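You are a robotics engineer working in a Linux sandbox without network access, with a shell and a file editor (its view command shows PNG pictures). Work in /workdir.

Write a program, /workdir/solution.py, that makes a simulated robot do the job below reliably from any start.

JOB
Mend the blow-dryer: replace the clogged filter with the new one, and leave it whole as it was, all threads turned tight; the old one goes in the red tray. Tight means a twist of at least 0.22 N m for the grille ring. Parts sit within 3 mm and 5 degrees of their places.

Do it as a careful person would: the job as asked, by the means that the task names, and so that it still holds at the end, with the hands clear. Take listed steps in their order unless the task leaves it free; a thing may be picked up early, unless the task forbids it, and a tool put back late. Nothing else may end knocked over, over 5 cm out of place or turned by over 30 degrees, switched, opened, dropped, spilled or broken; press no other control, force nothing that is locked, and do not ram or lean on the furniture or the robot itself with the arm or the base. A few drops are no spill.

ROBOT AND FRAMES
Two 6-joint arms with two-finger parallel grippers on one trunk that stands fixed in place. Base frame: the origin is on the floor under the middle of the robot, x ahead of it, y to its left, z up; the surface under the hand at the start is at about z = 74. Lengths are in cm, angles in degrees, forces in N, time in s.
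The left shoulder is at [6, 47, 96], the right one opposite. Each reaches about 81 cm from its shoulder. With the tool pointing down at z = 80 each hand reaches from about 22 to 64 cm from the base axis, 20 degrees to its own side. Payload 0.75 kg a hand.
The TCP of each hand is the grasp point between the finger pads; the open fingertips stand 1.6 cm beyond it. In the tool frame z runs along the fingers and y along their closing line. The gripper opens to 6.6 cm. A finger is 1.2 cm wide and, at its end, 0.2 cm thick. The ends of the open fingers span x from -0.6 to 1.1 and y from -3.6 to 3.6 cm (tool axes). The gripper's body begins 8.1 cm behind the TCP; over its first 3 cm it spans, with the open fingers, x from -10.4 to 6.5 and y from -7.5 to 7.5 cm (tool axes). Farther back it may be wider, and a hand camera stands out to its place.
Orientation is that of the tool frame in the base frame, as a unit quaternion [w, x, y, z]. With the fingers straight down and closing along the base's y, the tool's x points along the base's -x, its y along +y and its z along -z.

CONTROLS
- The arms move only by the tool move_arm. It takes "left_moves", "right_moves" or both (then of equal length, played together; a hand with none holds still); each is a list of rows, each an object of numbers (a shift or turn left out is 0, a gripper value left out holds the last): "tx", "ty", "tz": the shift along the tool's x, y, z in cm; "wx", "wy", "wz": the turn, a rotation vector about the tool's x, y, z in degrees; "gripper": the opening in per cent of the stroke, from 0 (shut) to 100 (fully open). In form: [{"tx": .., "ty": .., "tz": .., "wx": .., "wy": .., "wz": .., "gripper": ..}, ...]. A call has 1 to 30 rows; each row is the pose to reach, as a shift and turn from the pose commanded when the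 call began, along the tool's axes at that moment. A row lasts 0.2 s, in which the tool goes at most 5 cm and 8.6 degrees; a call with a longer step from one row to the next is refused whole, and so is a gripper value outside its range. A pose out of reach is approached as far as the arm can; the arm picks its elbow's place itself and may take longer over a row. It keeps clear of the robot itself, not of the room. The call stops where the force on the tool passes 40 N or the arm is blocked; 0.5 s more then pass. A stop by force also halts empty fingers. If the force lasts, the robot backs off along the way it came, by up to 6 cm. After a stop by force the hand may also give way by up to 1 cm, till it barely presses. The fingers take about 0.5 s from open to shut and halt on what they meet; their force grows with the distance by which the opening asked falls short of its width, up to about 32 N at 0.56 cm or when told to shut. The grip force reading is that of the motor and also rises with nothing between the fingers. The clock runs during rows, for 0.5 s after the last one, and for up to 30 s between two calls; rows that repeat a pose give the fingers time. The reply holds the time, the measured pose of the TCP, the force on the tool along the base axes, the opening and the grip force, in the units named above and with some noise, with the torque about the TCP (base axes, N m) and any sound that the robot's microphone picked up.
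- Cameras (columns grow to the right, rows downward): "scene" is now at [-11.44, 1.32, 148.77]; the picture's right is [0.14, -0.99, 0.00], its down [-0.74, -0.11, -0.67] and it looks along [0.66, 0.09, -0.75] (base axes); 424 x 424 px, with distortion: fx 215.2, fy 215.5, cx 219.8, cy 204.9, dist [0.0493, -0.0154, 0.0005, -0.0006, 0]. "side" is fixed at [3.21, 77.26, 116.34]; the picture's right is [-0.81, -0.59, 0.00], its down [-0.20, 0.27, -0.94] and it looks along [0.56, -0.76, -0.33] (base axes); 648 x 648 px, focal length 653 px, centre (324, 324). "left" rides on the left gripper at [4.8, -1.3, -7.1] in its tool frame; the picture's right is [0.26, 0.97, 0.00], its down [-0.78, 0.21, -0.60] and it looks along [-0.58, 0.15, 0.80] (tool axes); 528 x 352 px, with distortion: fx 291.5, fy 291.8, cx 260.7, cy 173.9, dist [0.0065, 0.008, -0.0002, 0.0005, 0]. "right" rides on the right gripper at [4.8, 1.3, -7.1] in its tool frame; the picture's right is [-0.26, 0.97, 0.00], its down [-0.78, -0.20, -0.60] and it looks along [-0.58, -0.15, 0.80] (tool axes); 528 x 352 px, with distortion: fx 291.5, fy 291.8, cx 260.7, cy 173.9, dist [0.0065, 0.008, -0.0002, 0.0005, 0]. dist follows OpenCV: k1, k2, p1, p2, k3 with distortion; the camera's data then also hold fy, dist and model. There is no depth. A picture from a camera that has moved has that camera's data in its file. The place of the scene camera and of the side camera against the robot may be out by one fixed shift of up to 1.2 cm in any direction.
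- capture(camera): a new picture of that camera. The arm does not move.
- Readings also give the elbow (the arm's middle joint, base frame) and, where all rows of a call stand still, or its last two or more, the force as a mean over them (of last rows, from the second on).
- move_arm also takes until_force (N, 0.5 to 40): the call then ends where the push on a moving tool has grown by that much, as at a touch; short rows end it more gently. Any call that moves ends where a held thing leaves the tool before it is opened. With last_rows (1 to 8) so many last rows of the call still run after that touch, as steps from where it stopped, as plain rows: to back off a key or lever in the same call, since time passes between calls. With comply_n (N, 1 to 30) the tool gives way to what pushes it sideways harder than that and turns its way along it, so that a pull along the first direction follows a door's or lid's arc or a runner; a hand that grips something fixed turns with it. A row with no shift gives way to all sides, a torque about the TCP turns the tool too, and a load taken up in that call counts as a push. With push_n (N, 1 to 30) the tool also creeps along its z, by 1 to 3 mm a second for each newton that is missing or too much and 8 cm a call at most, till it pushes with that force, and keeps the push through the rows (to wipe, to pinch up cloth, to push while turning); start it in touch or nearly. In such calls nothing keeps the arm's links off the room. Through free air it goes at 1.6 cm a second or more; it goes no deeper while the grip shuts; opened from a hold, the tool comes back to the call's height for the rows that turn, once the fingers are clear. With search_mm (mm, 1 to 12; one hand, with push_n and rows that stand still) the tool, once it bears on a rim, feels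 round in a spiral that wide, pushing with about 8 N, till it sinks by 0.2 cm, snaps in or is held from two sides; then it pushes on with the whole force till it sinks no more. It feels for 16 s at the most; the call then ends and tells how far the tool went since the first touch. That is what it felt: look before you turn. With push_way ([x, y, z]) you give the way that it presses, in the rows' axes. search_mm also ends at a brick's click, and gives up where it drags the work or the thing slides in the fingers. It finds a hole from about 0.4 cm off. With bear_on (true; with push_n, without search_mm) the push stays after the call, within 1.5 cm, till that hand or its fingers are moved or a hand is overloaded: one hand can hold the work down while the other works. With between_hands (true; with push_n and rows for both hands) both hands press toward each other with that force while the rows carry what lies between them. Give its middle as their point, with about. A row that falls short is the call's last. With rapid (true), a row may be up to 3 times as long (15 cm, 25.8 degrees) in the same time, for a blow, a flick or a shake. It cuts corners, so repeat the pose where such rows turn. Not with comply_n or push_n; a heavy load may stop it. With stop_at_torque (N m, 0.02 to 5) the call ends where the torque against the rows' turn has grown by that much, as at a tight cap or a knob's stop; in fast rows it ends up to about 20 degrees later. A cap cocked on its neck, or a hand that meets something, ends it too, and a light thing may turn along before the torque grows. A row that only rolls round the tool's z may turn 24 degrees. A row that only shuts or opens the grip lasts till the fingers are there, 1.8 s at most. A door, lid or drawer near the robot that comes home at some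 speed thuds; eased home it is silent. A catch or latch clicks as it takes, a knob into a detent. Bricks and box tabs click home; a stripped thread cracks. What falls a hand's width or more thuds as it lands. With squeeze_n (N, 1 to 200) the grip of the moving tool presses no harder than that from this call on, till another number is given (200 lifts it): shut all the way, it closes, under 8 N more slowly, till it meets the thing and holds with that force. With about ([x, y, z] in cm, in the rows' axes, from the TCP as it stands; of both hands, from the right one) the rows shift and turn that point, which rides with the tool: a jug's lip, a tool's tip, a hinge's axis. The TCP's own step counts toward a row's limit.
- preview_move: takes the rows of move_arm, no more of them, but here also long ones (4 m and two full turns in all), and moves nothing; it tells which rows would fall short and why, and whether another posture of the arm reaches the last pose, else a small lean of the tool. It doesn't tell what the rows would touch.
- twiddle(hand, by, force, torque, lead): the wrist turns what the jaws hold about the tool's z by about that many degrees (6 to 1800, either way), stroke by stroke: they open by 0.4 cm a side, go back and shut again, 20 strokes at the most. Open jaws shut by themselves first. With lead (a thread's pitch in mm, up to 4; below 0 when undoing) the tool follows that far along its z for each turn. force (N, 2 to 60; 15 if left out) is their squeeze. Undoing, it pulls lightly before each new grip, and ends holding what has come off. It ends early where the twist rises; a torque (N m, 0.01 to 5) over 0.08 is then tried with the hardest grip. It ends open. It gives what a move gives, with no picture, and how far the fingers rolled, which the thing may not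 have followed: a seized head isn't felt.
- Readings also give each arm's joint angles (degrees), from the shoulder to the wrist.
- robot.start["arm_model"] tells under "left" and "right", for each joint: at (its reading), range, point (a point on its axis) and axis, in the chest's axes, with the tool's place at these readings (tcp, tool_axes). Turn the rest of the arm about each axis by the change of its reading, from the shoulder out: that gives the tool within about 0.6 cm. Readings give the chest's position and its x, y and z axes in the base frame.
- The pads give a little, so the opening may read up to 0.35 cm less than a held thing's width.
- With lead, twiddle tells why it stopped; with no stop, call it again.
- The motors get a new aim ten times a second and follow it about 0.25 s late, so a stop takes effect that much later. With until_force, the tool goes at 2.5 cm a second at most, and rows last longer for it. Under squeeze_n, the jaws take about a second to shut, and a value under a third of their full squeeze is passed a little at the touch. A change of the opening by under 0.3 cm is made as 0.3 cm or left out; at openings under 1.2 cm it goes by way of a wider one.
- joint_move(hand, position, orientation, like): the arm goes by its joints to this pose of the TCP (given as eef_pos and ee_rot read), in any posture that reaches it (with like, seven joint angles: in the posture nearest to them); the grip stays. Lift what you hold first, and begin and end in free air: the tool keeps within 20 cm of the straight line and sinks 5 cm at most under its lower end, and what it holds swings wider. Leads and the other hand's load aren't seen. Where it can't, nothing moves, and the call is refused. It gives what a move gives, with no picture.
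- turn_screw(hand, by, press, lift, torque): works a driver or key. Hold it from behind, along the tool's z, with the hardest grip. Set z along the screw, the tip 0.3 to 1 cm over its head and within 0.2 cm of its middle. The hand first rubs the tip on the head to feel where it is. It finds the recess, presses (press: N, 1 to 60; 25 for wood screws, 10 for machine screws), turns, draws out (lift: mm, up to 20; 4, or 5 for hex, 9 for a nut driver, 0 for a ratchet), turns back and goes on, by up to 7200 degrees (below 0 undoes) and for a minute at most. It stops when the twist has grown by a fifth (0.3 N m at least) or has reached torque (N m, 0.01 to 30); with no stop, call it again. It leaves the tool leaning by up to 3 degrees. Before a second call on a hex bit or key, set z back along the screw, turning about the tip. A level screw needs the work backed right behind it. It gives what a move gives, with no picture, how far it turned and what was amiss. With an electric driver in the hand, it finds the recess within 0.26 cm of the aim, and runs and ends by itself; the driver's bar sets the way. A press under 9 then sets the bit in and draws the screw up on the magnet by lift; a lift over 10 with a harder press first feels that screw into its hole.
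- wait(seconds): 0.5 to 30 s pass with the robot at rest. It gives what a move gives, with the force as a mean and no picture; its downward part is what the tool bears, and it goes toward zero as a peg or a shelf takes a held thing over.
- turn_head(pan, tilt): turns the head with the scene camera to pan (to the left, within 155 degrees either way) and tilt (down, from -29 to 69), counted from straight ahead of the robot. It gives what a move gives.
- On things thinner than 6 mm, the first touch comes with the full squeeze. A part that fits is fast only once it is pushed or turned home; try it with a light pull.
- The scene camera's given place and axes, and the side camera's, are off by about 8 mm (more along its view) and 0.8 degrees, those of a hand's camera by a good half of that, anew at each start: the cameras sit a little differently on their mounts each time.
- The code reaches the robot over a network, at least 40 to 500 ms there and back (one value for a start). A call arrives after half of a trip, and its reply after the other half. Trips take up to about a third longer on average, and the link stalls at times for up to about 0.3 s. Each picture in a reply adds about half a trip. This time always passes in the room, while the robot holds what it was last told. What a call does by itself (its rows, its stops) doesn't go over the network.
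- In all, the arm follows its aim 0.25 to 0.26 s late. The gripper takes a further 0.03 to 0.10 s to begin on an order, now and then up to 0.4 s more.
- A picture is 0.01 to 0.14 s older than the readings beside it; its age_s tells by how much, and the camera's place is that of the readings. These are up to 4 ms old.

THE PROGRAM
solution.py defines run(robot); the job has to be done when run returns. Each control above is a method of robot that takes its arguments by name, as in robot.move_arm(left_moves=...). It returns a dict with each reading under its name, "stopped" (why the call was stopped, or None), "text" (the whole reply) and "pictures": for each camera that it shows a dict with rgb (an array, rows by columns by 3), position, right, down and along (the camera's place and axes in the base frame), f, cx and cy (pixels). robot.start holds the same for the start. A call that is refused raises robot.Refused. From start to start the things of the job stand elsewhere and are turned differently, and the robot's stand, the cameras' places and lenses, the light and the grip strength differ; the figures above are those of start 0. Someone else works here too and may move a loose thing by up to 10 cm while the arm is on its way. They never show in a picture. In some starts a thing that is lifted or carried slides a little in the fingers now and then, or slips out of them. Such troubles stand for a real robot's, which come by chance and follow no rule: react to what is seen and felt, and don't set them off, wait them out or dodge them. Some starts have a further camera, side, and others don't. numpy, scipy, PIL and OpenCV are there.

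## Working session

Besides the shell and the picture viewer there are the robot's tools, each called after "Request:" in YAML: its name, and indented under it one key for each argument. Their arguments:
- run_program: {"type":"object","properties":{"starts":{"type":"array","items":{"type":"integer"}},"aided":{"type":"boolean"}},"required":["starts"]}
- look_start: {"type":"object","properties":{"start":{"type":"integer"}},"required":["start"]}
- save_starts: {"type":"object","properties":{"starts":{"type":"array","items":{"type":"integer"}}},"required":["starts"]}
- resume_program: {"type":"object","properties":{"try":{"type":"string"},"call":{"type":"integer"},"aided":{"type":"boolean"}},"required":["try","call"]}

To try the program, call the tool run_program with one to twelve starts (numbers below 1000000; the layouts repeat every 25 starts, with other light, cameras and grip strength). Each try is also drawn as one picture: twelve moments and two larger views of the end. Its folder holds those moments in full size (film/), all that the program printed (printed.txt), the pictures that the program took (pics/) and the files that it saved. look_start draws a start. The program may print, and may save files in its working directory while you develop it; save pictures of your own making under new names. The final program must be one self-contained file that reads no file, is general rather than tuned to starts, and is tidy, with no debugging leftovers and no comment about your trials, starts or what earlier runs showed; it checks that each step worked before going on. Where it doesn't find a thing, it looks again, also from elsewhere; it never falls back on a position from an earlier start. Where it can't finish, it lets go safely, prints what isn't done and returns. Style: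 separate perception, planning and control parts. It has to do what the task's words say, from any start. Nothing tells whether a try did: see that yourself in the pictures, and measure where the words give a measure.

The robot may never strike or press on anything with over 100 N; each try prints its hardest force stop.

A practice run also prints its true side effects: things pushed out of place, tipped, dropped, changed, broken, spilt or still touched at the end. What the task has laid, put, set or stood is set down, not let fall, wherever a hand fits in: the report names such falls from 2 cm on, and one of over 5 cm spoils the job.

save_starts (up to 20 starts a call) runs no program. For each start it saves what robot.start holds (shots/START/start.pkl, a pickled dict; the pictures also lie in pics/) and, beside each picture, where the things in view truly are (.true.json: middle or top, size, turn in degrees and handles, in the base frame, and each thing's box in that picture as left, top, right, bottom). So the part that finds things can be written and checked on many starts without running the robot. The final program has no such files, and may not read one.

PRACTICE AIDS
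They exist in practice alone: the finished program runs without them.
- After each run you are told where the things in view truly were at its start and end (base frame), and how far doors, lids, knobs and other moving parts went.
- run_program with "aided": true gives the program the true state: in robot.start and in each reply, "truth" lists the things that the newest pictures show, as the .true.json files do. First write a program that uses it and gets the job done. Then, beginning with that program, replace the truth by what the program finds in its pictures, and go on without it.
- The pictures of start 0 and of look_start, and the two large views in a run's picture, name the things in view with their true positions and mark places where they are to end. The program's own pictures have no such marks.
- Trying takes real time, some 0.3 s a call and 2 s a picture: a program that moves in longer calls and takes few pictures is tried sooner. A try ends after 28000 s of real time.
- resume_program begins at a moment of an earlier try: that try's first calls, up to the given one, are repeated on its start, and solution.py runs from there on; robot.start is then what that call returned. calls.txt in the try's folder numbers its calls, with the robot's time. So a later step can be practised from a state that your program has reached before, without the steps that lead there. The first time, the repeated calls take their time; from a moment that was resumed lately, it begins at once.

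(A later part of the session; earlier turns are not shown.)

```bash
cd /workdir && cat src/3_perception.py
```

```text
# ======================================================================================
# Perception
# ======================================================================================

GOOD_FIT, CLEAR_FIT = .45, .62
# How far the dryer may be from where it is expected: shifts and turns in its own axes.
DRYER_SEARCH = (2., 2., .75, 3.5, 3.5, 3.5)
DRYER_SHIFT = (.6, .6, .6, 2., 2., 2.)
DRYER_SWAY = (.25, .25, .2, .75, .75, .75)


def sample(image, pixels):
    pixels = pixels.astype(np.float32)
    return cv2.remap(image, pixels[..., 0], pixels[..., 1], cv2.INTER_LINEAR,
                     borderMode=cv2.BORDER_REPLICATE)


class Picture:
    """A camera picture with its lens, its pose and a mask of what the gripper hides."""

    def __init__(self, data):
        self.rgb = np.asarray(data['rgb'], np.float32)
        self.size = np.array(self.rgb.shape[1::-1])
        self.focal = np.array([data['f'], data.get('fy', data['f'])])
        self.centre = np.array([data['cx'], data['cy']])
        self.distortion = data.get('dist', np.zeros(5))
        left, _, right = np.linalg.svd(np.c_[data['right'], data['down'], data['along']])
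        self.pose = frame(data['position'], left @ right)
        self.hidden = np.ones(self.rgb.shape[:2], np.uint8)
        self.hidden[3:-3, 3:-3] = 0

    def plane_points(self, points, pose):
        seen = transform(inv(self.pose) @ pose, points)
        return seen[..., :2] / np.maximum(seen[..., 2:], .1)

    def pixels(self, points, pose=np.eye(4)):
        x, y = np.moveaxis(self.plane_points(points, pose), -1, 0)
        k1, k2, p1, p2, k3 = self.distortion
        r2 = np.minimum(x * x + y * y, 2.5)
        gain = 1 + r2 * (k1 + r2 * (k2 + r2 * k3))
        bent = [x * gain + 2 * p1 * x * y + p2 * (r2 + 2 * x * x),
                y * gain + 2 * p2 * x * y + p1 * (r2 + 2 * y * y)]
        return np.stack(bent, -1) * self.focal + self.centre

    def frames(self, point):
        return np.all(abs(self.pixels(point) - self.size / 2) < self.size / 2)

    def pixels_and_normals(self, points, tangents, pose):
        pixels = self.pixels(points, pose)
        along = unit(self.pixels(points + 1e-3 * tangents, pose) - pixels)
        return pixels, along[:, ::-1] * [1, -1]

    def mask(self, points, pose, margin=0):
        """1 where a convex body with these points shows, and that many pixels around it."""
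        outline = cv2.convexHull(np.round(self.pixels(points, pose)).astype(np.int32))
        mask = cv2.fillConvexPoly(np.zeros_like(self.hidden), outline, 1)
        return cv2.polylines(mask, [outline], True, 1, max(1, 2 * margin))

    def hide(self, points, pose, margin):
        self.hidden |= self.mask(points, pose, margin)

    @cached_property
    def tones(self):
        """Brightness and two colour differences, with the mat's green stressed."""
        return self.rgb @ np.array([[.55, .55, .55], [-1.3, 2.6, -1.3], [.7, 0, -.7]], 'f').T

    @cached_property
    def grain(self):
        """The slope of the tones that noise alone gives."""
        slopes = np.diff(cv2.GaussianBlur(self.tones, (0, 0), .9), axis=1)
        return float(np.median(norm(slopes, axis=2)))

    @cached_property
    def edge_maps(self):
        """For eight directions, how clearly an edge with that normal lies near each pixel."""
        tones = cv2.GaussianBlur(self.tones, (0, 0), 1.2)
        gain = 20 / (tones[..., :1] + 50)
        across, down = (cv2.Sobel(tones, -1, *order) * gain for order in ((1, 0), (0, 1)))
        slopes = [norm(across * np.cos(a) + down * np.sin(a), axis=2)
                  for a in np.arange(8) * np.pi / 8]
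        clear = [np.clip((slopes[k] - 2 * slopes[k - 4]) / 8, 0, 1).astype('f') for k in range(8)]
        return np.array([cv2.GaussianBlur(cv2.dilate(c, None), (0, 0), 1.5) for c in clear])

    @cached_property
    def against_mat(self):
        """Brightness, greenness and redness of each pixel as logarithms, 0 for the bare mat."""
        red, green, blue = np.moveaxis(np.log(cv2.GaussianBlur(self.rgb, (0, 0), .7) + 8), 2, 0)
        looks = np.dstack([(red + green + blue) / 3, green - (red + blue) / 2, red - blue])
        greenest = looks[..., 1] > .7 * np.percentile(looks[..., 1], 95)
        return looks - np.median(looks[greenest], axis=0)

    def nearest_edges(self, pixels, normals, reach):
        """The best edge along each normal within reach, and whether it is a clear one."""
        steps = np.arange(-reach - 2, reach + 2.01, .5)
        lines = pixels[:, None] + normals[:, None] * steps[:, None]
        aside = (normals[:, ::-1] * [1, -1])[:, None]
        profiles = np.mean([sample(self.tones, lines + k * aside) for k in (-1, 0, 1)], axis=0)
        slopes = 2 * norm(gaussian_filter1d(profiles, 1.4, axis=1, order=1), axis=2)
        before, at, after, steps = slopes[:, :-2], slopes[:, 1:-1], slopes[:, 2:], steps[1:-1]
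        peaks = (at >= before) & (at > after) & (abs(steps) <= reach)
        best = np.arange(len(at)), (peaks * at * np.exp(-.5 * (steps / reach) ** 2)).argmax(1)
        bend = np.minimum((before - 2 * at + after)[best], -1e-6)
        offsets = np.clip(steps[best[1]] + .25 * (before - after)[best] / bend, -reach, reach)
        clear = peaks[best] & (at[best] > 2 + 2.5 * self.grain)
        return pixels + normals * offsets[:, None], clear


@dataclass
class Fit:
    pose: np.ndarray
    score: float    # the share of the shape's edges that the picture bears out


def along_loop(pixels, loop, gap):
    """Evenly spaced places on a closed run of points: from, to and share of the way."""
    ahead = np.roll(loop, -1)
    lengths = np.minimum(norm(pixels[ahead] - pixels[loop], axis=1), 800)
    starts = np.r_[0, np.cumsum(lengths)]
    marks = np.arange(gap / 2, starts[-1], gap)
    k = np.searchsorted(starts, marks, 'right') - 1
    return loop[k], ahead[k], ((marks - starts[k]) / lengths[k])[:, None]


def visible_edges(picture, shape, pose, hidden, gap=3):
    """Points on those edges of the shape that the camera sees, and their tangents."""
    hidden, points, tangents = hidden.copy(), [], []
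    from_above = (inv(pose) @ picture.pose)[2, 3] > 1
    for solid in shape if from_above else shape[::-1]:
        pixels = picture.pixels(solid.points, pose)
        flat = (300 * picture.plane_points(solid.points, pose)).astype(np.float32)
        outline = cv2.convexHull(flat, returnPoints=False).ravel()
        for loop in (outline,) * solid.outlined + (solid.above if from_above else solid.below):
            start, end, share = along_loop(pixels, loop, gap)
            ahead = solid.points[end] - solid.points[start]
            spots = solid.points[start] + share * ahead
            at = np.clip(picture.pixels(spots, pose) + .5, 0, picture.size - 1).astype(int)
            free = hidden[at[:, 1], at[:, 0]] == 0
            points.append(spots[free])
            tangents.append(ahead[free])
        corners = np.round(pixels[outline]).astype(np.int32)
        cv2.fillPoly(hidden, [corners], 1)
        cv2.polylines(hidden, [corners], True, 1, 4)
    return np.vstack(points), np.vstack(tangents)


def refine(picture, shape, expected, change, spread):
    """Draw the shape's edges onto those of the picture, starting from a changed pose."""
    for reach in (5, 4, 3, 2, 2):
        pose = nudged(expected, change)
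        points, tangents = visible_edges(picture, shape, pose, picture.hidden)
        if len(points) < 20:
            return Fit(pose, 0.)
        pixels, normals = picture.pixels_and_normals(points, tangents, pose)
        found, clear = picture.nearest_edges(pixels, normals, reach)

        def misses(trial):
            offsets = picture.pixels(points, nudged(expected, trial)) - found
            return (offsets * normals)[clear].sum(1)

        change = robust_fit(misses, change, spread, outlier=.5 * reach, noise=1.)
    return Fit(nudged(expected, change), np.sum(abs(misses(change)) < .8) / (len(points) + 8))


def locate(picture, shape, expected, spread, plausible=lambda pose: True):
    """Fit a shape whose pose may be off by twice the spread: shifts and turns in its own axes."""
    spread, camera = np.array(spread, float), inv(expected) @ picture.pose
    sight = -camera[:3, 3]
    span = int(np.clip(2 * spread[:2].max() * picture.focal[0] / norm(sight), 6, 70)) // 2 * 2
    points, tangents = visible_edges(picture, shape, expected, 0 * picture.hidden, gap=5)
    if len(points) < 10:
        return Fit(expected, 0.)
    maps = np.pad(np.where(picture.hidden, .2, picture.edge_maps),
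                  [(0, 0), (2 * span,) * 2, (2 * span,) * 2], constant_values=.2)
    windows = np.lib.stride_tricks.sliding_window_view(maps, (2 * span + 1,) * 2, (1, 2))
    guesses = []
    for draw in [np.zeros(4), *np.random.default_rng(0).normal(size=(120, 4))]:
        change = np.r_[draw[0] * spread[2] * unit(sight), draw[1:] * spread[3:]]
        pixels, normals = picture.pixels_and_normals(points, tangents, nudged(expected, change))
        directions = np.round(np.arctan2(normals[:, 1], normals[:, 0]) * 8 / np.pi).astype(int) % 8
        at = np.clip(pixels + span + .5, 0, picture.size + 2 * span - 1).astype(int)
        scores = windows[directions, at[:, 1], at[:, 0], ::2, ::2].mean(0)
        offset = 2 * np.array(np.unravel_index(scores.argmax(), scores.shape))[::-1] - span
        distance = (sight + change[:3]) @ camera[:3, 2]
        change[:3] += camera[:3, :2] @ (offset / picture.focal) * distance
        guesses.append((scores.max(), change))
    guesses.sort(key=lambda guess: -guess[0])
    starts = [change for _, change in guesses[:40] if plausible(nudged(expected, change))][:4]
    fits = [refine(picture, shape, expected, change, spread) for change in [np.zeros(6)] + starts]
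    return max((fit for fit in fits if plausible(fit.pose)), default=Fit(expected, 0.),
               key=lambda fit: fit.score + .05 * (fit is fits[0]))


def looks_like(picture, part, pose):
    """Whether the picture has the part's grey shade where that pose puts it."""
    _, outer, height = part.face
    pixels = picture.pixels(turned([(outer - .45, height)]).points, pose)[None]
    looks = sample(picture.against_mat, pixels)[sample(picture.hidden, pixels) == 0]
    if len(looks) < 6:
        return False
    bright, green, red = np.median(looks, axis=0)
    return (part.shade[0] < bright < part.shade[1] and green < -.1
            and part.tint[0] < red < part.tint[1])


def grille_shows(picture, dryer):
    """Whether the dark grille covers the white knob of the filter in the dryer."""
    knob = turned([(.3, NEW_FILTER.seat + NEW_FILTER.points[:, 2].max())]).points
    return np.median(sample(picture.against_mat, picture.pixels(knob, dryer)[None])[..., 0]) < .1


def best_fit(fits, enough, at_least=1):
    """The best of the first fits if it scores enough, else the best of them all."""
    score = attrgetter('score')
    first = max(islice(fits, at_least), key=score)
    return first if first.score > enough else max([first, *fits], key=score)


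def locate_lying(picture, part, place):
    """Fit a part that lies about at a place on the table, upright, leaning or tumbled over."""
    rests = (26, *part.rests)
    turns = [(np.eye(3), 3), (np.eye(3), 10)] + [
        (rotation(yaw * UP) @ rotation([0, rest, 0]), 9) for rest in rests
        for yaw in ([0] if rest == 180 else range(0, 360, 30))]

    def can_rest(pose):
        return (min(abs(tilt(pose) - rest) for rest in (0, *rests)) < 14
                and -1 < transform(pose, part.points)[:, 2].min() - TABLE < 1.3
                and picture.frames(pose[:3, 3]) and looks_like(picture, part, pose))

    fits = (locate(picture, part.shape, part.lying(place, axes), (.8, .8, .6, turn, turn, .1),
                   can_rest) for axes, turn in turns)
    return best_fit(fits, part.sure_fit, at_least=2)


def locate_on_neck(picture, part, dryer):
    """Fit a part that lies in its seat in the dryer, or askew above it."""
    seat = dryer @ frame(part.seat * UP)
    by_shade = Fit(seat, float(looks_like(picture, part, seat)))
    if part.sunk and refine(picture, NECK, dryer, np.zeros(6), DRYER_SWAY).score > .85:
        return by_shade

    def can_rest(pose):
        offset = inv(seat) @ pose
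        shows = not part.sunk or tilt(offset) > 14 or norm(offset[:2, 3]) > .5
        return (shows and transform(offset, part.points)[:, 2].min() > -.8
                and looks_like(picture, part, pose))

    trials = [(seat, (.25, .25, .25, 2, 2, .1))] + [
        (dryer @ frame((part.entry + rise) * UP), (.8, .8, .5, 14, 14, .1)) for rise in (-.3, .6)]
    fit = best_fit((locate(picture, part.shape, *trial, can_rest) for trial in trials), CLEAR_FIT)
    return by_shade if part.sunk and fit.score < CLEAR_FIT else fit


def locate_held(picture, part, tool, in_tool):
    """Fit a part between the fingers, where it can only slide and swivel in their plane."""
    middle, axis = transform(in_tool, part.grip.height * UP) * [1, 0, 1], in_tool[:3, 2]
    axes = rotation([0, np.degrees(np.arctan2(axis[0], axis[2])), 0])
    expected = tool @ frame(middle - part.grip.height * axes[:, 2], axes)
    fits = (locate(picture, part.shape, expected, spread, partial(looks_like, picture, part))
            for spread in ((.2, .1, .2, 1.5, 3, .1), (.7, .15, .5, 3, 12, .1)))
    return best_fit(fits, part.sure_fit)


def locate_through_ring(picture, ring, dryer):
    """Fit the dryer's pose to the grille's top alone, as it shows in the hole of the held ring."""
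    inner, _, height = RING.face
    hole = picture.mask(turned([(inner, height)]).points, ring)
    picture.hidden = cv2.dilate(1 - hole, None, iterations=4)
    return locate(picture, COVERED_DRYER[:1], dryer, (.2, .2, .2, .1, .1, .1))


def locate_fingers(picture, tool, opening):
    """Fit the tool's pose to the fingers' edges in the picture of its own camera."""
    points, tangents = [], []
    for side, (start, end, count) in product((-1, 1), FINGER_EDGES):
        line = np.linspace(start, end, count + 2)[1:-1] + [0, opening / 2, 0]
        points.extend(line * [1, side, 1])
        tangents.extend([np.subtract(end, start) * [side, 1, side]] * count)
    points, tangents = np.array(points), np.array(tangents)
    in_camera = inv(picture.pose) @ tool

    def tool_at(change):
        return nudged(picture.pose, change) @ in_camera

    shifts = np.array(list(product(np.linspace(-1.3, 1.3, 27), repeat=3)))
    pixels = picture.pixels(transform(in_camera, points) + shifts[:, None], picture.pose)
    _, normals = picture.pixels_and_normals(points, tangents, tool)
    light = cv2.GaussianBlur(np.log(picture.rgb.mean(2) + 15), (0, 0), 2)
    contrast = sample(light, pixels + 3 * normals) - sample(light, pixels - 3 * normals)
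    change = np.r_[shifts[abs(np.clip(contrast, -.7, .7).mean(1)).argmax()], 0, 0, 0]
    for reach in (8, 4, 2, 2):
        pixels, normals = picture.pixels_and_normals(points, tangents, tool_at(change))
        found, clear = picture.nearest_edges(pixels, normals, reach)
        clear &= np.all((pixels > 4) & (pixels < picture.size - 5), axis=1)

        def misses(trial):
            return ((picture.pixels(points, tool_at(trial)) - found) * normals)[clear].sum(1)

        change = robust_fit(misses, change, [.4] * 6, outlier=.5 * reach, noise=.2)
    return Fit(tool_at(change), np.sum(abs(misses(change)) < .5) / len(points))


CELL = .25
GRID = np.stack(np.meshgrid(np.arange(10, 85, CELL), np.arange(-50, 75, CELL), indexing='ij'), -1)


class TopView:
    """A picture laid out on GRID as if all that it shows were at one height over the table."""

    def __init__(self, picture, height=0.):
        pixels = picture.pixels(np.dstack([GRID, np.full(GRID.shape[:2], TABLE + height)]))
        self.picture, self.seen = picture, sample(picture.hidden, pixels) == 0
        self.bright, green, red = np.moveaxis(sample(picture.against_mat, pixels), 2, 0)
        self.mat = (green > -.085) & (red < .3) & (self.bright > -1)
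        self.red = (green < -.42) & (red > .75)
        self.wood = (green < -.1) & (red > .55) & ~self.red
        self.cream = (red > .2) & (red < .6) & (self.bright > .1)
        self.black = ~self.mat & ~self.red & (self.bright < -.4)
        self.grey = ~self.mat & (red < .24)

    def share(self, values, inner, outer):
        """Around each cell, the mean of the values that are seen between two radii."""
        steps = CELL * np.arange(-int(outer / CELL), int(outer / CELL) + 1)
        radii = np.hypot(steps, steps[:, None])
        kernel = ((radii >= inner) & (radii <= outer)).astype(np.float32)
        total, seen = (cv2.filter2D(layer.astype(np.float32), -1, kernel)
                       for layer in (values * self.seen, self.seen))
        return total / np.maximum(seen, .6 * kernel.sum())

    def share_at(self, values, place, inner, outer):
        cells = self.seen & (abs(apart(GRID, place) - (inner + outer) / 2) <= (outer - inner) / 2)
        return values[cells].sum() / max(cells.sum(), 1)

    def room(self):
        """From each cell, how far the mat is seen to be bare."""
        return CELL * distance_transform_edt(self.mat & self.seen)


def best_places(scores, least, count):
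    """The places of the highest peaks of a map over GRID."""
    scores, places = scores.copy(), []
    while len(places) < count and scores.max() > least:
        places.append(GRID[np.unravel_index(scores.argmax(), scores.shape)])
        scores[apart(GRID, places[-1]) < 4] = -np.inf
    return places


def spot_part(picture, part, near, least=.5):
    """Places where something of the part's size and shade lies on the table, likeliest first."""
    inner, outer, height = part.face
    view = TopView(picture, height)
    around = view.share(view.grey, outer + .5, outer + 1.3)
    hole = view.share(view.grey, 0, inner - .9) if inner else 0
    cover = view.share(view.grey, inner, outer - .15)
    shade = view.share(view.bright * view.grey, inner, outer - .15) / np.maximum(cover, .05)
    scores = (cover - 2 * around - .5 * hole) * (part.shade[0] < shade) * (shade < part.shade[1])
    return best_places(np.where(scores > least, 1 + scores - .006 * apart(GRID, near), 0), 0, 3)


def spot_tray(picture):
    """The middle of the tray-sized oblong that takes in most red and least else, if any."""
    view = TopView(picture, .8 * TRAY_RIM)
    votes = ((2. * view.red - 1) * view.seen).astype(np.float32)
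    cells = CELL * np.moveaxis(np.mgrid[-36:37, -36:37], 0, -1)
    oblongs = [np.all(abs(cells @ rotation(yaw * UP)[:2, :2]) < TRAY_SIZE / 2, axis=-1)
               for yaw in range(0, 180, 6)]
    scores = np.max([cv2.filter2D(votes, -1, oblong / oblong.sum()) for oblong in oblongs], axis=0)
    return GRID[scores > .98 * scores.max()].mean(0) if scores.max() > .1 else None


def spot_dryer(picture):
    """The dryer's rough pose from the colours of its grille, body, handle and cradle."""
    marks = (('black', 15.8, [(0, 0)] * 3 + [(1, 0), (-1, 0), (0, 1), (0, -1)]),
             ('cream', 10.5, [(0, y) for y in (2, 0, -2, -4, -8, -10, -13)]),
             ('cream', 7., [(0, 0), (1.5, 0), (-1.5, 0), (0, 1.5), (0, -1.5)]),
             ('wood', .7, list(product((-3, 0, 3), (3.5, -5, -9, -13.5)))))
    layers = [(cv2.blur(getattr(TopView(picture, height), colour).astype('f'), (5, 5)), places)
              for colour, height, places in marks]
    best = Fit(np.eye(4), 0.)
    for yaw in range(-180, 180, 4):
        axes = rotation(yaw * UP)
        scores = np.mean([np.roll(layer, np.round(-axes[:2, :2] @ place / CELL).astype(int), (0, 1))
                          for layer, places in layers for place in places], axis=0)
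        for place in best_places(scores, best.score, 1):
            best = Fit(frame([*place, TABLE + NECK_HEIGHT], axes), scores.max())
    return best
```

```bash
cd /workdir && cat src/4_planning.py src/5_control.py src/9_dev.py src/9_exp.py
```

```text
# ======================================================================================
# Planning
# ======================================================================================

BASE, SHOULDER, ELBOW, FOREARM, WRIST, ROLL = range(6)
ROLL_LIMIT = 165.
HOVER_HEIGHT = TABLE + 8.5
CRUISE_HEIGHT = TABLE + NECK_HEIGHT + 6.8
# The robot's own body: a platform, and on it a column at each shoulder.
PLATFORM_FRONT, PLATFORM_HEIGHT, COLUMN_RADIUS = 18.3, 9.5, 11.3


class Arm:
    """The kinematics of one arm."""
    REAL_JOINTS = [0, 1, 3, 4, 5, 6]
    WRIST_LENGTH = 20.
    WRIST_REACH = 59.9
    NEAREST, FARTHEST = 18., 59.    # of the tool from the shoulder, as seen from above

    def __init__(self, start, side):
        model = start['arm_model'][side]
        chest = frame(start['chest position'], np.transpose(start['chest axes']))
        self.rest = np.array(model['at'])[self.REAL_JOINTS]
        self.limits = np.array(model['range'])[self.REAL_JOINTS]
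        self.limits[WRIST, 0] = 4
        self.points = transform(chest, model['point'])[self.REAL_JOINTS]
        self.axes = unit(np.array(model['axis'])[self.REAL_JOINTS] @ chest[:3, :3].T)
        self.tool = chest @ frame(model['tcp'], np.transpose(model['tool_axes']))
        self.tool[:3, :3] = rotation(rotation_vector(self.tool[:3, :3]))
        self.shoulder = np.r_[self.points[BASE, :2], self.points[SHOULDER, 2]]
        self.side = np.sign(self.shoulder[1])

    def pose_and_slopes(self, joints):
        """The tool's pose, and its shift and turn for one degree of each joint."""
        pose, points, axes = np.eye(4), [], []
        for point, axis, angle in zip(self.points, self.axes, joints - self.rest):
            points.append(transform(pose, point))
            axes.append(pose[:3, :3] @ axis)
            turn = rotation(axis * angle)
            pose = pose @ frame(point - turn @ point, turn)
        pose = pose @ self.tool
        return pose, np.c_[np.radians(np.cross(axes, pose[:3, 3] - points)), axes].T

    def pose(self, joints):
        return self.pose_and_slopes(joints)[0]

    def solve(self, goal, joints):
        """The joint angles near the given ones for a pose; its place counts most."""
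        weights = np.array([1, 1, 1, .03, .03, .03])
        for _ in range(20):
            pose, slopes = self.pose_and_slopes(joints)
            miss = np.r_[goal[:3, 3] - pose[:3, 3], rotation_vector(goal[:3, :3] @ pose[:3, :3].T)]
            step = np.linalg.lstsq(slopes * weights[:, None], miss * weights, rcond=1e-5)[0]
            joints = joints + step / max(1, abs(step).max() / 15)
            if abs(step).max() < 1e-3:
                break
        return joints

    def small_shift(self, joints, shift):
        """A change of joints: sideways by the wrist, which sticks least, upward by the shoulder."""
        used = [SHOULDER, WRIST, FOREARM if joints[WRIST] > 50 else BASE]
        change, (_, slopes) = np.zeros(6), self.pose_and_slopes(joints)
        change[used] = np.linalg.lstsq(slopes[:3, used], shift, rcond=.1)[0]
        return change

    def bearing(self, place):
        return np.degrees(np.arctan2(*(place[:2] - self.shoulder[:2])[::-1]))

    def leeway(self, places):
        """How far places lie within that part of the table which the hand gets to from above."""
        distances = apart(places, self.shoulder)
        return np.min([distances - self.NEAREST, self.FARTHEST - distances,
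                       places[..., 0] - PLATFORM_FRONT - 4.7], axis=0)

    def allows(self, path, margin=0.):
        return np.all((self.limits[:, 0] + margin <= path) & (path <= self.limits[:, 1] - margin))

    def within_reach(self, pose):
        """The pose, kept off the shoulder and leaning outward as far as the arm's length needs."""
        outward = rotation(self.bearing(pose[:3, 3]) * UP)[:, 0]
        pose = frame(max(0, self.NEAREST - apart(pose[:3, 3], self.shoulder)) * outward) @ pose
        for _ in range(90):
            if norm(transform(pose, [0, 0, -self.WRIST_LENGTH]) - self.shoulder) < self.WRIST_REACH:
                break
            pose = frame(pose[:3, 3], rotation(.5 * np.cross(outward, UP)) @ pose[:3, :3])
        return pose

    def line(self, joints, goal, step):
        """Joint angles along a straight way to the goal; a long roll is made beforehand."""
        start, goal = self.pose(joints), self.within_reach(goal)
        way, lean = goal[:3, 3] - start[:3, 3], swing(start[:3, 2], goal[:3, 2])
        count = int(max(norm(way) / step, norm(lean) / 4)) + 1
        path = [joints]
        for share in np.linspace(0, 1, count + 1)[1:]:
            pose = frame(start[:3, 3] + share * way, rotation(share * lean) @ start[:3, :3])
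            path.append(self.solve(self.within_reach(pose), path[-1]))
        path = np.array(path)
        end, slopes = self.pose_and_slopes(path[-1])
        rest = rotation_vector(goal[:3, :3] @ end[:3, :3].T) @ slopes[3:, ROLL]
        last = np.clip((path[-1, ROLL] + rest + 180) % 360 - 180, *self.limits[ROLL] + [6, -6])
        first = np.clip(joints[ROLL], last - 7 * count, last + 7 * count)
        path[:, ROLL] = np.linspace(first, last, count + 1)
        return list(path[1 if first == joints[ROLL] else 0:])

    def reaches(self, goal):
        """Whether the tool gets to the pose with all joints well within their range."""
        joints = np.array([-self.bearing(goal[:3, 3]), 30, 90, 0, 60, 0])
        path = self.line(joints, goal, step=10)
        miss = inv(goal) @ self.pose(path[-1])
        return (self.allows(path, margin=6) and norm(miss[:3, 3]) < .1
                and norm(rotation_vector(miss[:3, :3])) < 3)


def tool_axes(yaw, pitch=0.):
    return rotation(yaw * UP) @ FINGERS_DOWN @ rotation([0, pitch, 0])


def tool_over(place, height, yaw=0.):
    return frame([*place[:2], height], tool_axes(yaw))


def backed(tool, distance):
    return tool @ frame([0, 0, -distance])


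def grip_pose(band, pose, axes):
    """The tool's pose, with these axes, for taking a part that lies at pose by a band."""
    return frame(transform(pose, band.height * UP) - axes @ PAD, axes)


def holding_pose(tool, in_tool, goal):
    """The tool's pose that brings what it holds to the goal's place and axis."""
    axes = rotation(swing((tool @ in_tool)[:3, 2], goal[:3, 2])) @ tool[:3, :3]
    return frame(goal[:3, 3] - axes @ in_tool[:3, 3], axes)


def fitting_pose(arm, in_tool, goal):
    """A holding pose within reach or nearly so, with the hand turned as little as may be."""
    poses = [holding_pose(frame(axes=tool_axes(arm.side * yaw)), in_tool, goal)
             for yaw in sorted(range(-60, 121, 30), key=abs)]
    return min(poses, key=lambda pose: max(3, tilt(inv(pose) @ arm.within_reach(pose))))


def held_well(part, in_tool):
    """Whether a part sits straight and far enough between the pads to be fitted."""
    x, _, z = transform(in_tool, part.grip.height * UP) - PAD
    return tilt(in_tool) > 166 and abs(x) < .6 and abs(z) < .7


def distance_to_dryer(places, dryer):
    """From the line through the dryer's body and handle, seen from above."""
    local = (np.asarray(places)[..., :2] - dryer[:2, 3]) @ dryer[:2, :2]
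    return np.hypot(local[..., 0], local[..., 1] - np.clip(local[..., 1], -13, 0))


def route(start, goal, dryer):
    """Poses that lead to the goal: low over the table, high wherever the dryer is near."""
    if apart(start[:3, 3], goal[:3, 3]) < 2 and angle_between(start[:3, 0], goal[:3, 0]) < 25:
        return [goal]
    lean = max(norm(pose[:2, 2]) for pose in (start, goal))
    places = np.linspace(start[:3, 3], goal[:3, 3], 60)
    near = places[distance_to_dryer(places, dryer) < 10 + 20 * lean]
    corners = [(places[0], start, HOVER_HEIGHT - 1), (places[-1], goal, HOVER_HEIGHT - 1)]
    if len(near):
        corners[1:1] = [(near[0], start, CRUISE_HEIGHT), (near[-1], goal, CRUISE_HEIGHT)]
    way = [frame([x, y, max(z, least)], pose[:3, :3]) for (x, y, z), pose, least in corners]
    return way + [goal]


def lookouts(arm):
    """High poses from which the hand's camera sees all sides of the table within its reach."""
    for bearing in -arm.side * np.array([35, 10, 55]):
        place = arm.shoulder + rotation(bearing * UP) @ [45, 0, 0]
        for roll in (0, 75, 150, -75, -150):
            yield tool_over(place, CRUISE_HEIGHT + 2, bearing + roll)


def free_place(part, room, dryer, giver, taker):
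    """A place with room for a part that the giving arm gets to, and if may be the taking one."""
    room = np.minimum(np.minimum(room, distance_to_dryer(GRID, dryer) - 6), 9)
    detour = apart(GRID, dryer[:2, 3]) + apart(GRID, giver.shoulder)
    giving, taking = giver.leeway(GRID), taker.leeway(GRID)
    scores = room - .04 * detour + 20 * (taking > 3) + .6 * np.minimum(taking, 10)
    fits = (room > part.radius + 2) & (giving > 3)
    return next(iter(best_places(np.where(fits, scores, -np.inf), -np.inf, 1)), None)


class Surroundings:
    """The tall things on the table, for choosing poses of one arm's tool that clear them."""
    AMPLE = 2.5
    TURNS = [tool_axes(*turn) for turn in product(range(-180, 180, 10), range(-60, 61, 10))]

    def __init__(self, low, dryer, arm):
        depths = CELL * distance_transform_edt(~low)
        bulky = (depths > 0) & (CELL * distance_transform_edt(depths < 3.5) < 4.5)
        heights = np.minimum(1 + 2 * depths, 22) * bulky
        heights[distance_to_dryer(GRID, dryer) < 2.7] = 12.
        heights[apart(GRID, dryer[:2, 3]) < 3.6] = 17.
        heights[GRID[..., 0] < PLATFORM_FRONT + 4] = 0.
        heights[GRID[..., 0] < PLATFORM_FRONT] = PLATFORM_HEIGHT
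        heights[apart(GRID, arm.shoulder) < COLUMN_RADIUS] = 30.
        self.tops = np.dstack([GRID, TABLE + heights])[::3, ::3][heights[::3, ::3] > 0]
        self.dryer, self.arm = dryer, arm

    def clearance(self, tool):
        if norm(tool[:3, 3] - transform(self.dryer, 3 * UP)) < 4:
            return self.AMPLE
        points = transform(tool, np.r_[GRIPPER_BODY, FINGERTIPS])
        if points[:len(GRIPPER_BODY), 2].min() < TABLE + 2:
            return 0.
        gaps = points[:, None] - self.tops[apart(self.tops, tool[:3, 3]) < 24]
        gaps[..., 2] = np.maximum(gaps[..., 2], 0)
        return norm(gaps, axis=2).min(initial=self.AMPLE)

    def choose(self, options, yaw=0.):
        """Of (tool pose, cost) pairs, the cheapest and clearest within reach, best at that yaw."""
        best, least, closing = None, np.inf, tool_axes(yaw)[:, 1]
        priced = [(tool, cost + .3 * norm(tool[:3, 1] - closing)) for tool, cost in options]
        for tool, cost in sorted(priced, key=lambda option: option[1]):
            if cost >= least:
                break
            clearance = self.clearance(tool)
            total = cost + self.AMPLE - clearance
            if clearance > .6 and total < least and self.arm.reaches(tool):
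                best, least = tool, total
        return best

    def view(self, place):
        """A pose a little short of a place, from which the hand's camera sees it well."""
        return self.choose((tool_over(place, height, yaw) @ frame([3, 0, 0]), cost)
                           for height, cost in ((HOVER_HEIGHT + 1.5, 0), (CRUISE_HEIGHT, 1.4))
                           for yaw in range(-180, 180, 15))

    def grasp(self, band, pose, yaw):
        """A pose for taking a part: shutting across its axis, and as nearly along it as may be."""
        axis = pose[:3, 2] if tilt(pose) > 8 else UP
        options = []
        for axes in self.TURNS:
            tool, skew = grip_pose(band, pose, axes), abs(axes[:, 1] @ axis)
            tool[2, 3] += max(0, TABLE + .1 - transform(tool, FINGERTIPS)[:, 2].min())
            if skew < .1:
                slant, toward_camera = angle_between(-axes[:, 2], axis), axes[:, 0] @ axis
                options.append((tool, 5 * skew + .1 * slant - toward_camera))
        return self.choose(options, yaw)

    def put_down(self, part, in_tool, place, floor=0.):
        """A pose in which the held part touches the table, as nearly upright as may be."""
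        poses = [part.lying(place, axes @ in_tool[:3, :3], floor) for axes in self.TURNS]
        tool = self.choose((pose @ inv(in_tool), .1 * tilt(pose)) for pose in poses)
        if tool is not None and tilt(tool @ in_tool) < 9:
            return holding_pose(tool, in_tool, part.lying(place, floor=floor))
        return tool


# ======================================================================================
# Control
# ======================================================================================

class Setback(Exception):
    """Something has not worked, and the step can be tried again."""


class Unfinished(Exception):
    """The job cannot go on."""


def capture(robot, camera):
    return Picture(robot.capture(camera=camera)['pictures'][camera])


class Hand:
    """One arm with its gripper and camera; it makes up for friction and for the tool's lean."""
    # Where each joint comes to rest against its command, after moving backward and forward.
    LAGS = np.array([[.2, 1.9, .1, .2, .45, .3], [-.1, -.45, -.55, -.2, -.2, -.3]])
    TOUCH = 5.5     # N as read

    def __init__(self, robot, side):
        self.robot, self.side = robot, side
        self.arm = Arm(robot.start, side)
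        self.lags = self.LAGS.copy()
        self.lean = np.zeros(3)     # of the true tool against the one read, in the arm's plane
        self.lean_weight = 1.
        self.part = None            # what it holds,
        self.band = None            # by which band,
        self.in_tool = None         # and that part's pose in the tool frame
        self.left_at = None         # where it last parted with something
        self.knocks = 0
        self.read(robot.start)
        self.command, self.anchored = self.joints, False
        picture = Picture(robot.start['pictures'][side])
        self.mount = self.given_mount = inv(self.tool) @ picture.pose
        self.calibrate(picture)

    def read(self, reply):
        def reading(name):
            return reply[f'{self.side}_{name}']

        axes = Rotation.from_quat(np.roll(reading('ee_rot'), -1)).as_matrix()
        joints = np.array(reading('joint angles'))[Arm.REAL_JOINTS]
        self.joints = self.arm.solve(frame(reading('eef_pos'), axes), joints)
        self.press, self.twist = reading('contact_force')[2], reading('wrist_torque')[2]
        self.width, self.squeeze = reading('gripper_width'), reading('grasp_force')

    def plane(self, pose):
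        return rotation(self.arm.bearing(pose[:3, 3]) * UP)

    def leaned(self, pose, share):
        return frame(pose[:3, 3], rotation(share * self.plane(pose) @ self.lean) @ pose[:3, :3])

    @property
    def tool(self):
        return self.leaned(self.arm.pose(self.joints), 1)

    @property
    def held(self):
        """The pose of the part in the fingers."""
        return self.tool @ self.in_tool

    @property
    def lag(self):
        """How far friction keeps each joint from its command."""
        return np.clip(self.joints - self.command, self.lags[1], self.lags[0])

    def holding(self, goal):
        """The tool's pose that brings the held part to a goal, in line as far as it reaches."""
        in_line = self.leaned(holding_pose(self.tool, self.in_tool, goal), -1)
        axes = self.leaned(self.arm.within_reach(in_line), 1)[:3, :3]
        return frame(goal[:3, 3] - axes @ self.in_tool[:3, 3], axes)

    def level(self, pose, weight):
        """Learn the tool's lean from a thing that stands upright; gives the thing's pose anew."""
        before = self.tool
        self.lean_weight += weight
        self.lean += self.plane(before).T @ swing(pose[:3, 2], UP) * weight / self.lean_weight
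        return self.tool @ inv(before) @ pose

    def send(self, commands, **options):
        """Play joint commands as rows of the allowed length; tells whether the arm was stopped."""
        steps, last = [], self.command
        for command in commands:
            change = inv(self.arm.pose(last)) @ self.arm.pose(command)
            turn = max(abs(command - last)[ROLL], norm(rotation_vector(change[:3, :3])))
            most = 23 if np.allclose(command[:ROLL], last[:ROLL]) else 8
            count = int(max(norm(change[:3, 3]) / 4.5, turn / most)) + 1
            steps.extend(np.linspace(last, command, count + 1)[1:])
            last = command
        return any(self.play(steps[k:k + 30], **options) for k in range(0, len(steps), 30))

    def play(self, steps, opening=None, **options):
        origin, rows = inv(self.arm.pose(self.command)), []
        for step in steps:
            change = origin @ self.arm.pose(step)
            values = np.r_[change[:3, 3], rotation_vector(change[:3, :3])].tolist()
            rows.append(dict(zip(('tx', 'ty', 'tz', 'wx', 'wy', 'wz'), values)))
        if opening is not None:
            rows[-1]['gripper'] = min(100., 100 * opening / FULL_OPENING)
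        reply = self.robot.move_arm(**{f'{self.side}_moves': rows}, **options)
        self.read(reply)
        self.command = self.joints if reply['stopped'] else steps[-1]
        stopped = bool(reply['stopped']) or 'out of reach' in reply['text']
        if stopped:
            self.command, self.anchored = self.joints - self.lag, False
        if self.part:
            self.check_grip()
        return stopped

    def check_grip(self):
        if self.squeeze < 5:
            self.read(self.robot.wait(seconds=1))
        if self.squeeze < 5 or self.width < self.band.width - .7:
            raise Setback(f'the {self.release().name} slipped out of the fingers')

    def move(self, *goals, step=3.):
        """Go through poses, each joint's command ahead by what friction holds back."""
        path = [self.joints]
        for goal in goals:
            path += self.arm.line(path[-1], self.leaned(goal, -1), step)
        if not self.arm.allows(path[1:]):
            raise Setback(f'the {self.side} arm cannot go that way')
        lag, run, commands = self.lag, np.zeros(6), []
        for last, joints in zip(path, path[1:]):
            run = np.where(run * (joints - last) > -1e-3, run, 0) + joints - last
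            lag = np.where(abs(run) > .3, np.where(run > 0, self.lags[1], self.lags[0]), lag)
            commands.append(joints - lag)
        if self.send(commands + commands[-1:] * (len(commands) > 2)):
            self.knocks += 1
            raise (Setback if self.knocks < 3 else Unfinished)(f'the {self.side} arm was stopped')
        if not self.anchored and len(commands) > 2:
            self.anchor()
        elif abs(self.press) < self.TOUCH:
            for joint in np.flatnonzero(abs(run) > .8):
                side = int(run[joint] > 0)
                error = (self.joints - self.command)[joint] - self.lags[side, joint]
                self.lags[side, joint] += .35 * np.clip(error, -.6, .6)
            self.lags[::-1].sort(axis=0)

    def anchor(self):
        """Give the command outright: rows count from it, and a stop leaves it in doubt."""
        pose = self.arm.pose(self.command)
        with suppress(self.robot.Refused):
            self.read(self.robot.joint_move(
                hand=self.side, position=pose[:3, 3].tolist(),
                orientation=np.roll(Rotation.from_matrix(pose[:3, :3]).as_quat(), 1).tolist(),
                like=np.insert(self.command, ELBOW, 0).tolist()))
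            self.anchored = True
        note('anchor', self.anchored, self.joints - self.command)

    def trim(self, shift):
        """Make a small shift, with enough lead on the shoulder to overcome its friction."""
        change = self.arm.small_shift(self.joints, shift)
        command = self.command + change
        if shift[2]:
            edges = (self.joints + change - self.lags)[:, SHOULDER]
            command[SHOULDER] = (max(command[SHOULDER], edges[1]) if change[SHOULDER] > 0
                                 else min(command[SHOULDER], edges[0]))
        self.send([command])

    def settle(self, goal, tolerance=.13):
        """Go to a pose nearby and correct what is left."""
        self.move(goal, step=1.2)
        for _ in range(4):
            miss = goal[:3, 3] - self.tool[:3, 3]
            miss[2] *= abs(miss[2]) > .3 and self.press < self.TOUCH
            if norm(miss) < tolerance:
                break
            self.trim(.8 * miss)

    def feel_down(self, goal, beyond):
        """Sink in short steps through a pose until the hand bears on something or is beyond it."""
        stalled = False
        for _ in range(20):
            miss = goal[:3, 3] - self.tool[:3, 3]
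            if miss[2] > beyond or self.press > self.TOUCH + (-.5 if stalled else 2):
                break
            self.trim(np.r_[np.clip(.5 * miss[:2], -.15, .15), -.35])
            stalled = goal[2, 3] - self.tool[2, 3] < miss[2] + .15

    def back_off(self, distance):
        self.move(backed(self.tool, distance), step=1.2)

    def turn(self, angle, shift, step, **options):
        """Shift the held part a little while turning it about its axis, to the left from above."""
        pivot, commands = self.in_tool[:3, 3] * [1, 0, 0], []
        for share in np.linspace(0, 1, int(abs(angle) / step) + 2)[1:]:
            roll = share * angle * np.eye(6)[ROLL]
            sway = transform(self.arm.pose(self.joints) - self.arm.pose(self.joints + roll), pivot)
            follow = self.arm.small_shift(self.joints, sway + share * shift)
            commands.append(self.command + roll + follow)
        return self.send(commands, **options)

    def open(self, width=FULL_OPENING):
        if abs(self.width - min(width, FULL_OPENING)) > .3:
            self.send([self.command], opening=width)

    def release(self):
        """Stop pushing and twisting, then let go; gives the part that was held."""
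        part, self.part, self.left_at = self.part, None, self.held[:3, 3]
        self.play([self.joints - self.lags.mean(0)] * 3, opening=self.width + 1.4)
        return part

    def take(self, part, band, pose):
        """Shut the fingers on a band of a part that lies at pose, without lifting it yet."""
        before, still = self.tool, self.command.copy()
        still[SHOULDER] = (self.joints - self.lags.mean(0))[SHOULDER]
        self.send([still], opening=0.)
        self.feel_down(before, beyond=-.3)
        self.part, self.band, self.in_tool = part, band, inv(self.tool) @ pose
        shallow = band is part.grip and transform(self.in_tool, band.height * UP)[2] > PAD[2] + .5
        if shallow or abs(self.width - band.width) > .5:
            raise Setback(f'the fingers missed the {self.release().name}')

    def look(self):
        picture = capture(self.robot, self.side)
        self.joints = self.arm.solve(picture.pose @ inv(self.given_mount), self.joints)
        if self.mount is self.given_mount and not self.part:
            self.calibrate(picture)
        picture.pose = self.tool @ self.mount
        for side, body in product((-1, 1), FINGER_BODIES):
            picture.hide((body + [0, self.width / 2, 0]) * [1, side, 1], self.tool, 5)
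        return picture

    def calibrate(self, picture):
        """Learn how the camera sits on the hand, if the fingers show clearly."""
        fit = locate_fingers(picture, picture.pose @ inv(self.given_mount), self.width)
        note('calibrate', self.side, fit.score)
        if fit.score > .75:
            self.mount = inv(fit.pose) @ picture.pose




# ---- development wrapper (not part of the final file)
import pickle as _pk, traceback as _tb, sys as _sys
np.set_printoptions(precision=2,suppress=True,linewidth=220)
RESUME=None
HOOKS={}
class _Cut(BaseException): pass
LOG=[];FITS=[];_F=open('out.txt','w');_T={}
def note(*a):
    print(*[(f'{x[:3,3]} tilt{swing(UP,x[:3,2]*np.sign(x[2,2]))[:2].round(1)}' if isinstance(x,np.ndarray) and x.shape==(4,4) else x) for x in a],file=_F,flush=True)
def _stack():
    n=[f.name for f in _tb.extract_stack()]; n=n[len(n)-n[::-1].index('run'):]
    return '>'.join(x for x in n if x not in ('do','call','_stack','send','follow','<lambda>','<genexpr>','locate'))
class _Proxy:
    def __init__(s,r): 
        s._r=r; s._old=_pk.load(open(f'/workdir/runs/{RESUME[0]}/log.pkl','rb'))[:RESUME[1]+1] if RESUME else []
        s.start=s._old[0][2] if RESUME else r.start; s.Refused=r.Refused; LOG.append(('start',None,s.start))
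    def __getattr__(s,name):
        def call(**k):
            if len(LOG) in HOOKS: raise _Cut(HOOKS.pop(len(LOG)))
            o=s._old[len(LOG)][2] if len(LOG)<len(s._old) else getattr(s._r,name)(**k)
            if len(LOG)<len(s._old): assert s._old[len(LOG)][0].startswith(name),('replay differs',len(LOG),name,s._old[len(LOG)][0])
            st=_stack(); LOG.append((name+':'+st,k,dict(o)))
            for t in o.get('truth') or []: _T[t['name']]=t
            if name=='move_arm':
                h='left' if 'left_moves' in k else 'right'; p=np.array(o[h+'_eef_pos'])
                tr=' '.join(f"{n[:2]}{t['centre']}y{t['yaw']:.0f}t{t['tilt']}" for n,t in _T.items() if 'centre' in t and norm(p-t['centre'])<6)
                ex={a:b for a,b in o.items() if not a.startswith(('left','right','chest','head')) and a not in ('text','time','stopped','truth','pictures','taken')}
                note(len(LOG)-1,round(o['time']),'>'.join([x for x in st.split('>') if x not in ('play','bring','move')][-2:]),len(k[h+'_moves']),p,'q6',o[h+'_joint angles'][6],'w',o[h+'_gripper_width'],'Fz',o[h+'_contact_force'][2],'Tz',o[h+'_wrist_torque'][2],tr,'STOP '+o['stopped'] if o['stopped'] else '',ex or '')
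            return o
        return call
_locate=locate
def locate(picture,shape,expected,*a,**k):
    f=_locate(picture,shape,expected,*a,**k); i=max(j for j,l in enumerate(LOG) if l[2].get('pictures') and not 'scene' in l[2]['pictures'] or j==0)
    FITS.append(dict(i=i,tag=_stack(),cam=picture.pose.copy(),hidden=np.packbits(picture.hidden),shape=[(s.points,s.above,s.below,s.outlined) for s in shape],expected=expected,a=a[:1],pose=f.pose,score=f.score))
    note('   fit',len(FITS)-1,'pic',i,_stack().split('>')[-1],len(shape),f'{f.score:.2f}',f.pose,'d',f.pose[:3,3]-expected[:3,3]); return f
_run=run
def run(robot):
    try:
        R=Repair(_Proxy(robot)); f=Repair.do
        while f:
            try: f(R); f=None
            except _Cut as c: f=c.args[0]
    except BaseException: note(_tb.format_exc()); print(_tb.format_exc()[-900:])
    finally: _pk.dump(LOG,open('log.pkl','wb')); _pk.dump(FITS,open('fits.pkl','wb'))
DROPS={}
_pick=Repair.pick_up
def _pick_and_drop(self,hand,part,pose):
    _pick(self,hand,part,pose)
    if DROPS.get(part.name):
        d=DROPS[part.name].pop(0)
        if d is None: return
        off,h,pitch=d; note('DEV DROP',part.name,d)
        self.go(hand,frame(self.dryer[:3,3]+[*off,h],tool_axes(0,pitch)))
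        hand.play([hand.command]*2,opening=hand.width+1)
Repair.pick_up=_pick_and_drop

_insert=Repair.insert
_N=[2]
def _exp(self):
    hand,part=self.fitter,self.fitter.part
    if part is not RING or not _N[0]: return _insert(self)
    _N[0]-=1
    rng=np.random.default_rng(int(abs(hand.tool[:3,3]).sum()*1000))
    off=rotation(rng.uniform(0,360)*UP)@[rng.uniform(.15,.7 if _N[0] else 1.6),0,0]
    self.go(hand, frame(off)@fitting_pose(hand.arm, hand.in_tool, self.over_aim(part.entry + 2.2)))
    if _N[0]: hand.settle(frame(off*.5-1.5*UP)@fitting_pose(hand.arm, hand.in_tool, self.over_aim(part.entry + 2.2)))
    note('DEV DROP',off)
    hand.play([hand.command]*2,opening=hand.width+1)
Repair.insert=_exp
```

```bash
cd /workdir && cat dev/ringlog.py dev/w.py dev/ed.py lg.sh; ls runs | tail -20; nproc; free -g
```

```text
import sys,re,glob
for d in sorted(glob.glob(f'/workdir/runs/{sys.argv[1]}*')):
    print('==',d[-8:]); on=False;last='';n=0;cnt=0;shown=''
    for l in open(d+'/out.txt'):
        m=re.match(r'(\d+) \d+ (\S+)',l)
        if m:
            n=m[1]; g=re.search(r'gr(\[.*?\])y\S+?t(\d+)',l); b=re.search(r'bl(\[.*?\])y\S+?t(\d+)',l); q=re.search(r'q6 (\S+)',l)[1]
            if g and b: last='(%.1f %.1f %.1f t%s)'%(*[x-y for x,y in zip(eval(g[1]),eval(b[1]))],g[2])
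            elif g: last=g[1].replace(',','')+'t'+g[2]
            if on and m[2].endswith('>take'): print(f'{n}:take w'+l.split(' w ')[1].split()[0],last,end=' ')
            continue
        if l.startswith('DEV'): on=True; print(f'\n{n}:DROP',end=' ')
        elif on and l.startswith('seated'):
            v=[float(x) for x in re.findall(r'-?\d+\.\d*',l)]; print(f'{n}:q{float(q):.0f}',last if last!=shown else '','saw[%.1f %.1f %.1f|%.0f %.0f]'%tuple(v),end=' '); shown=last; cnt+=1
        elif on and l.startswith('SETB'): print('!'+('moved' if 'not where' in l else 'noreach' if 'cannot get' in l else 'slip' if 'slipped' in l else 'miss' if 'missed' in l else l[8:-1]),end=' ')
        elif on and l.startswith('lift test'): print('lift',l.split()[2],end=' ')
        if cnt>int(sys.argv[2]): break
    print()
import sys,glob,time; sys.path.insert(0,'/workdir/dev')
from u import *
note=lambda *a:None
exec(''.join(open(f).read() for f in sorted(glob.glob('/workdir/src/[1-8]_*.py'))))
np.set_printoptions(precision=2,suppress=True,linewidth=170)
def shot(i): return pickle.load(open(f'/workdir/shots/{i}/start.pkl','rb'))
def truth0(i):
    import json; t={}
    for f in glob.glob(f'/workdir/shots/{i}/**/*.true.json',recursive=True):
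        d=json.load(open(f)); d=d if isinstance(d,list) else d.get('things',d)
        for x in d: t[x['name']]=x
    return t
def overlay(p,items,s=2,crop=None):
    I=p.rgb.astype(np.uint8).copy(); I[...,2]=np.where(p.hidden>0,np.minimum(I[...,2].astype(int)+40,255),I[...,2])
    I=cv2.resize(I,None,fx=s,fy=s,interpolation=cv2.INTER_CUBIC)
    for (shape,pose),col in zip(items,[(255,0,0),(255,0,255),(255,255,0)]):
        for q in p.pixels(visible_edges(p,shape,pose,p.hidden)[0],pose): cv2.circle(I,tuple(np.floor((q+.5)*s).astype(int).tolist()),1,col,-1)
    if crop: I=I[crop[1]*s:crop[3]*s,crop[0]*s:crop[2]*s]
    return I
def sub(f,*pairs):
    f='/workdir/src/'+f; s=open(f).read()
    for a,b in pairs:
        assert s.count(a)==1,(a,s.count(a)); s=s.replace(a,b)
    open(f,'w').write(s)
#!/bin/sh
# lg.sh RUN_DIR : summary; lg.sh RUN_DIR from to : calls
f=/workdir/runs/$1/out.txt
if [ -z "$2" ]; then awk '/^[0-9]+ /{n=$1; if($0~/STOP/)print substr($0,1,220); next} /^   fit/{next} {print n": "substr($0,1,200)}' $f
else awk -v a=$2 -v b=$3 '/^[0-9]+ /{n=$1} n>=a&&n<=b{print substr($0,1,200)}' $f | sed 's/  */ /g'; fi
026_start455
026_start459
026_start466
026_start469
026_start477
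026_start487
027_start406
028_start466
029_start466
030_start466
031_start466
032_start466
033_start309
033_start406
033_start413
033_start436
033_start455
033_start466
033_start469
033_start477
2
               total        used        free      shared  buff/cache   available
Mem:               3           0           3           0           0           3
Swap:              0           0           0
```

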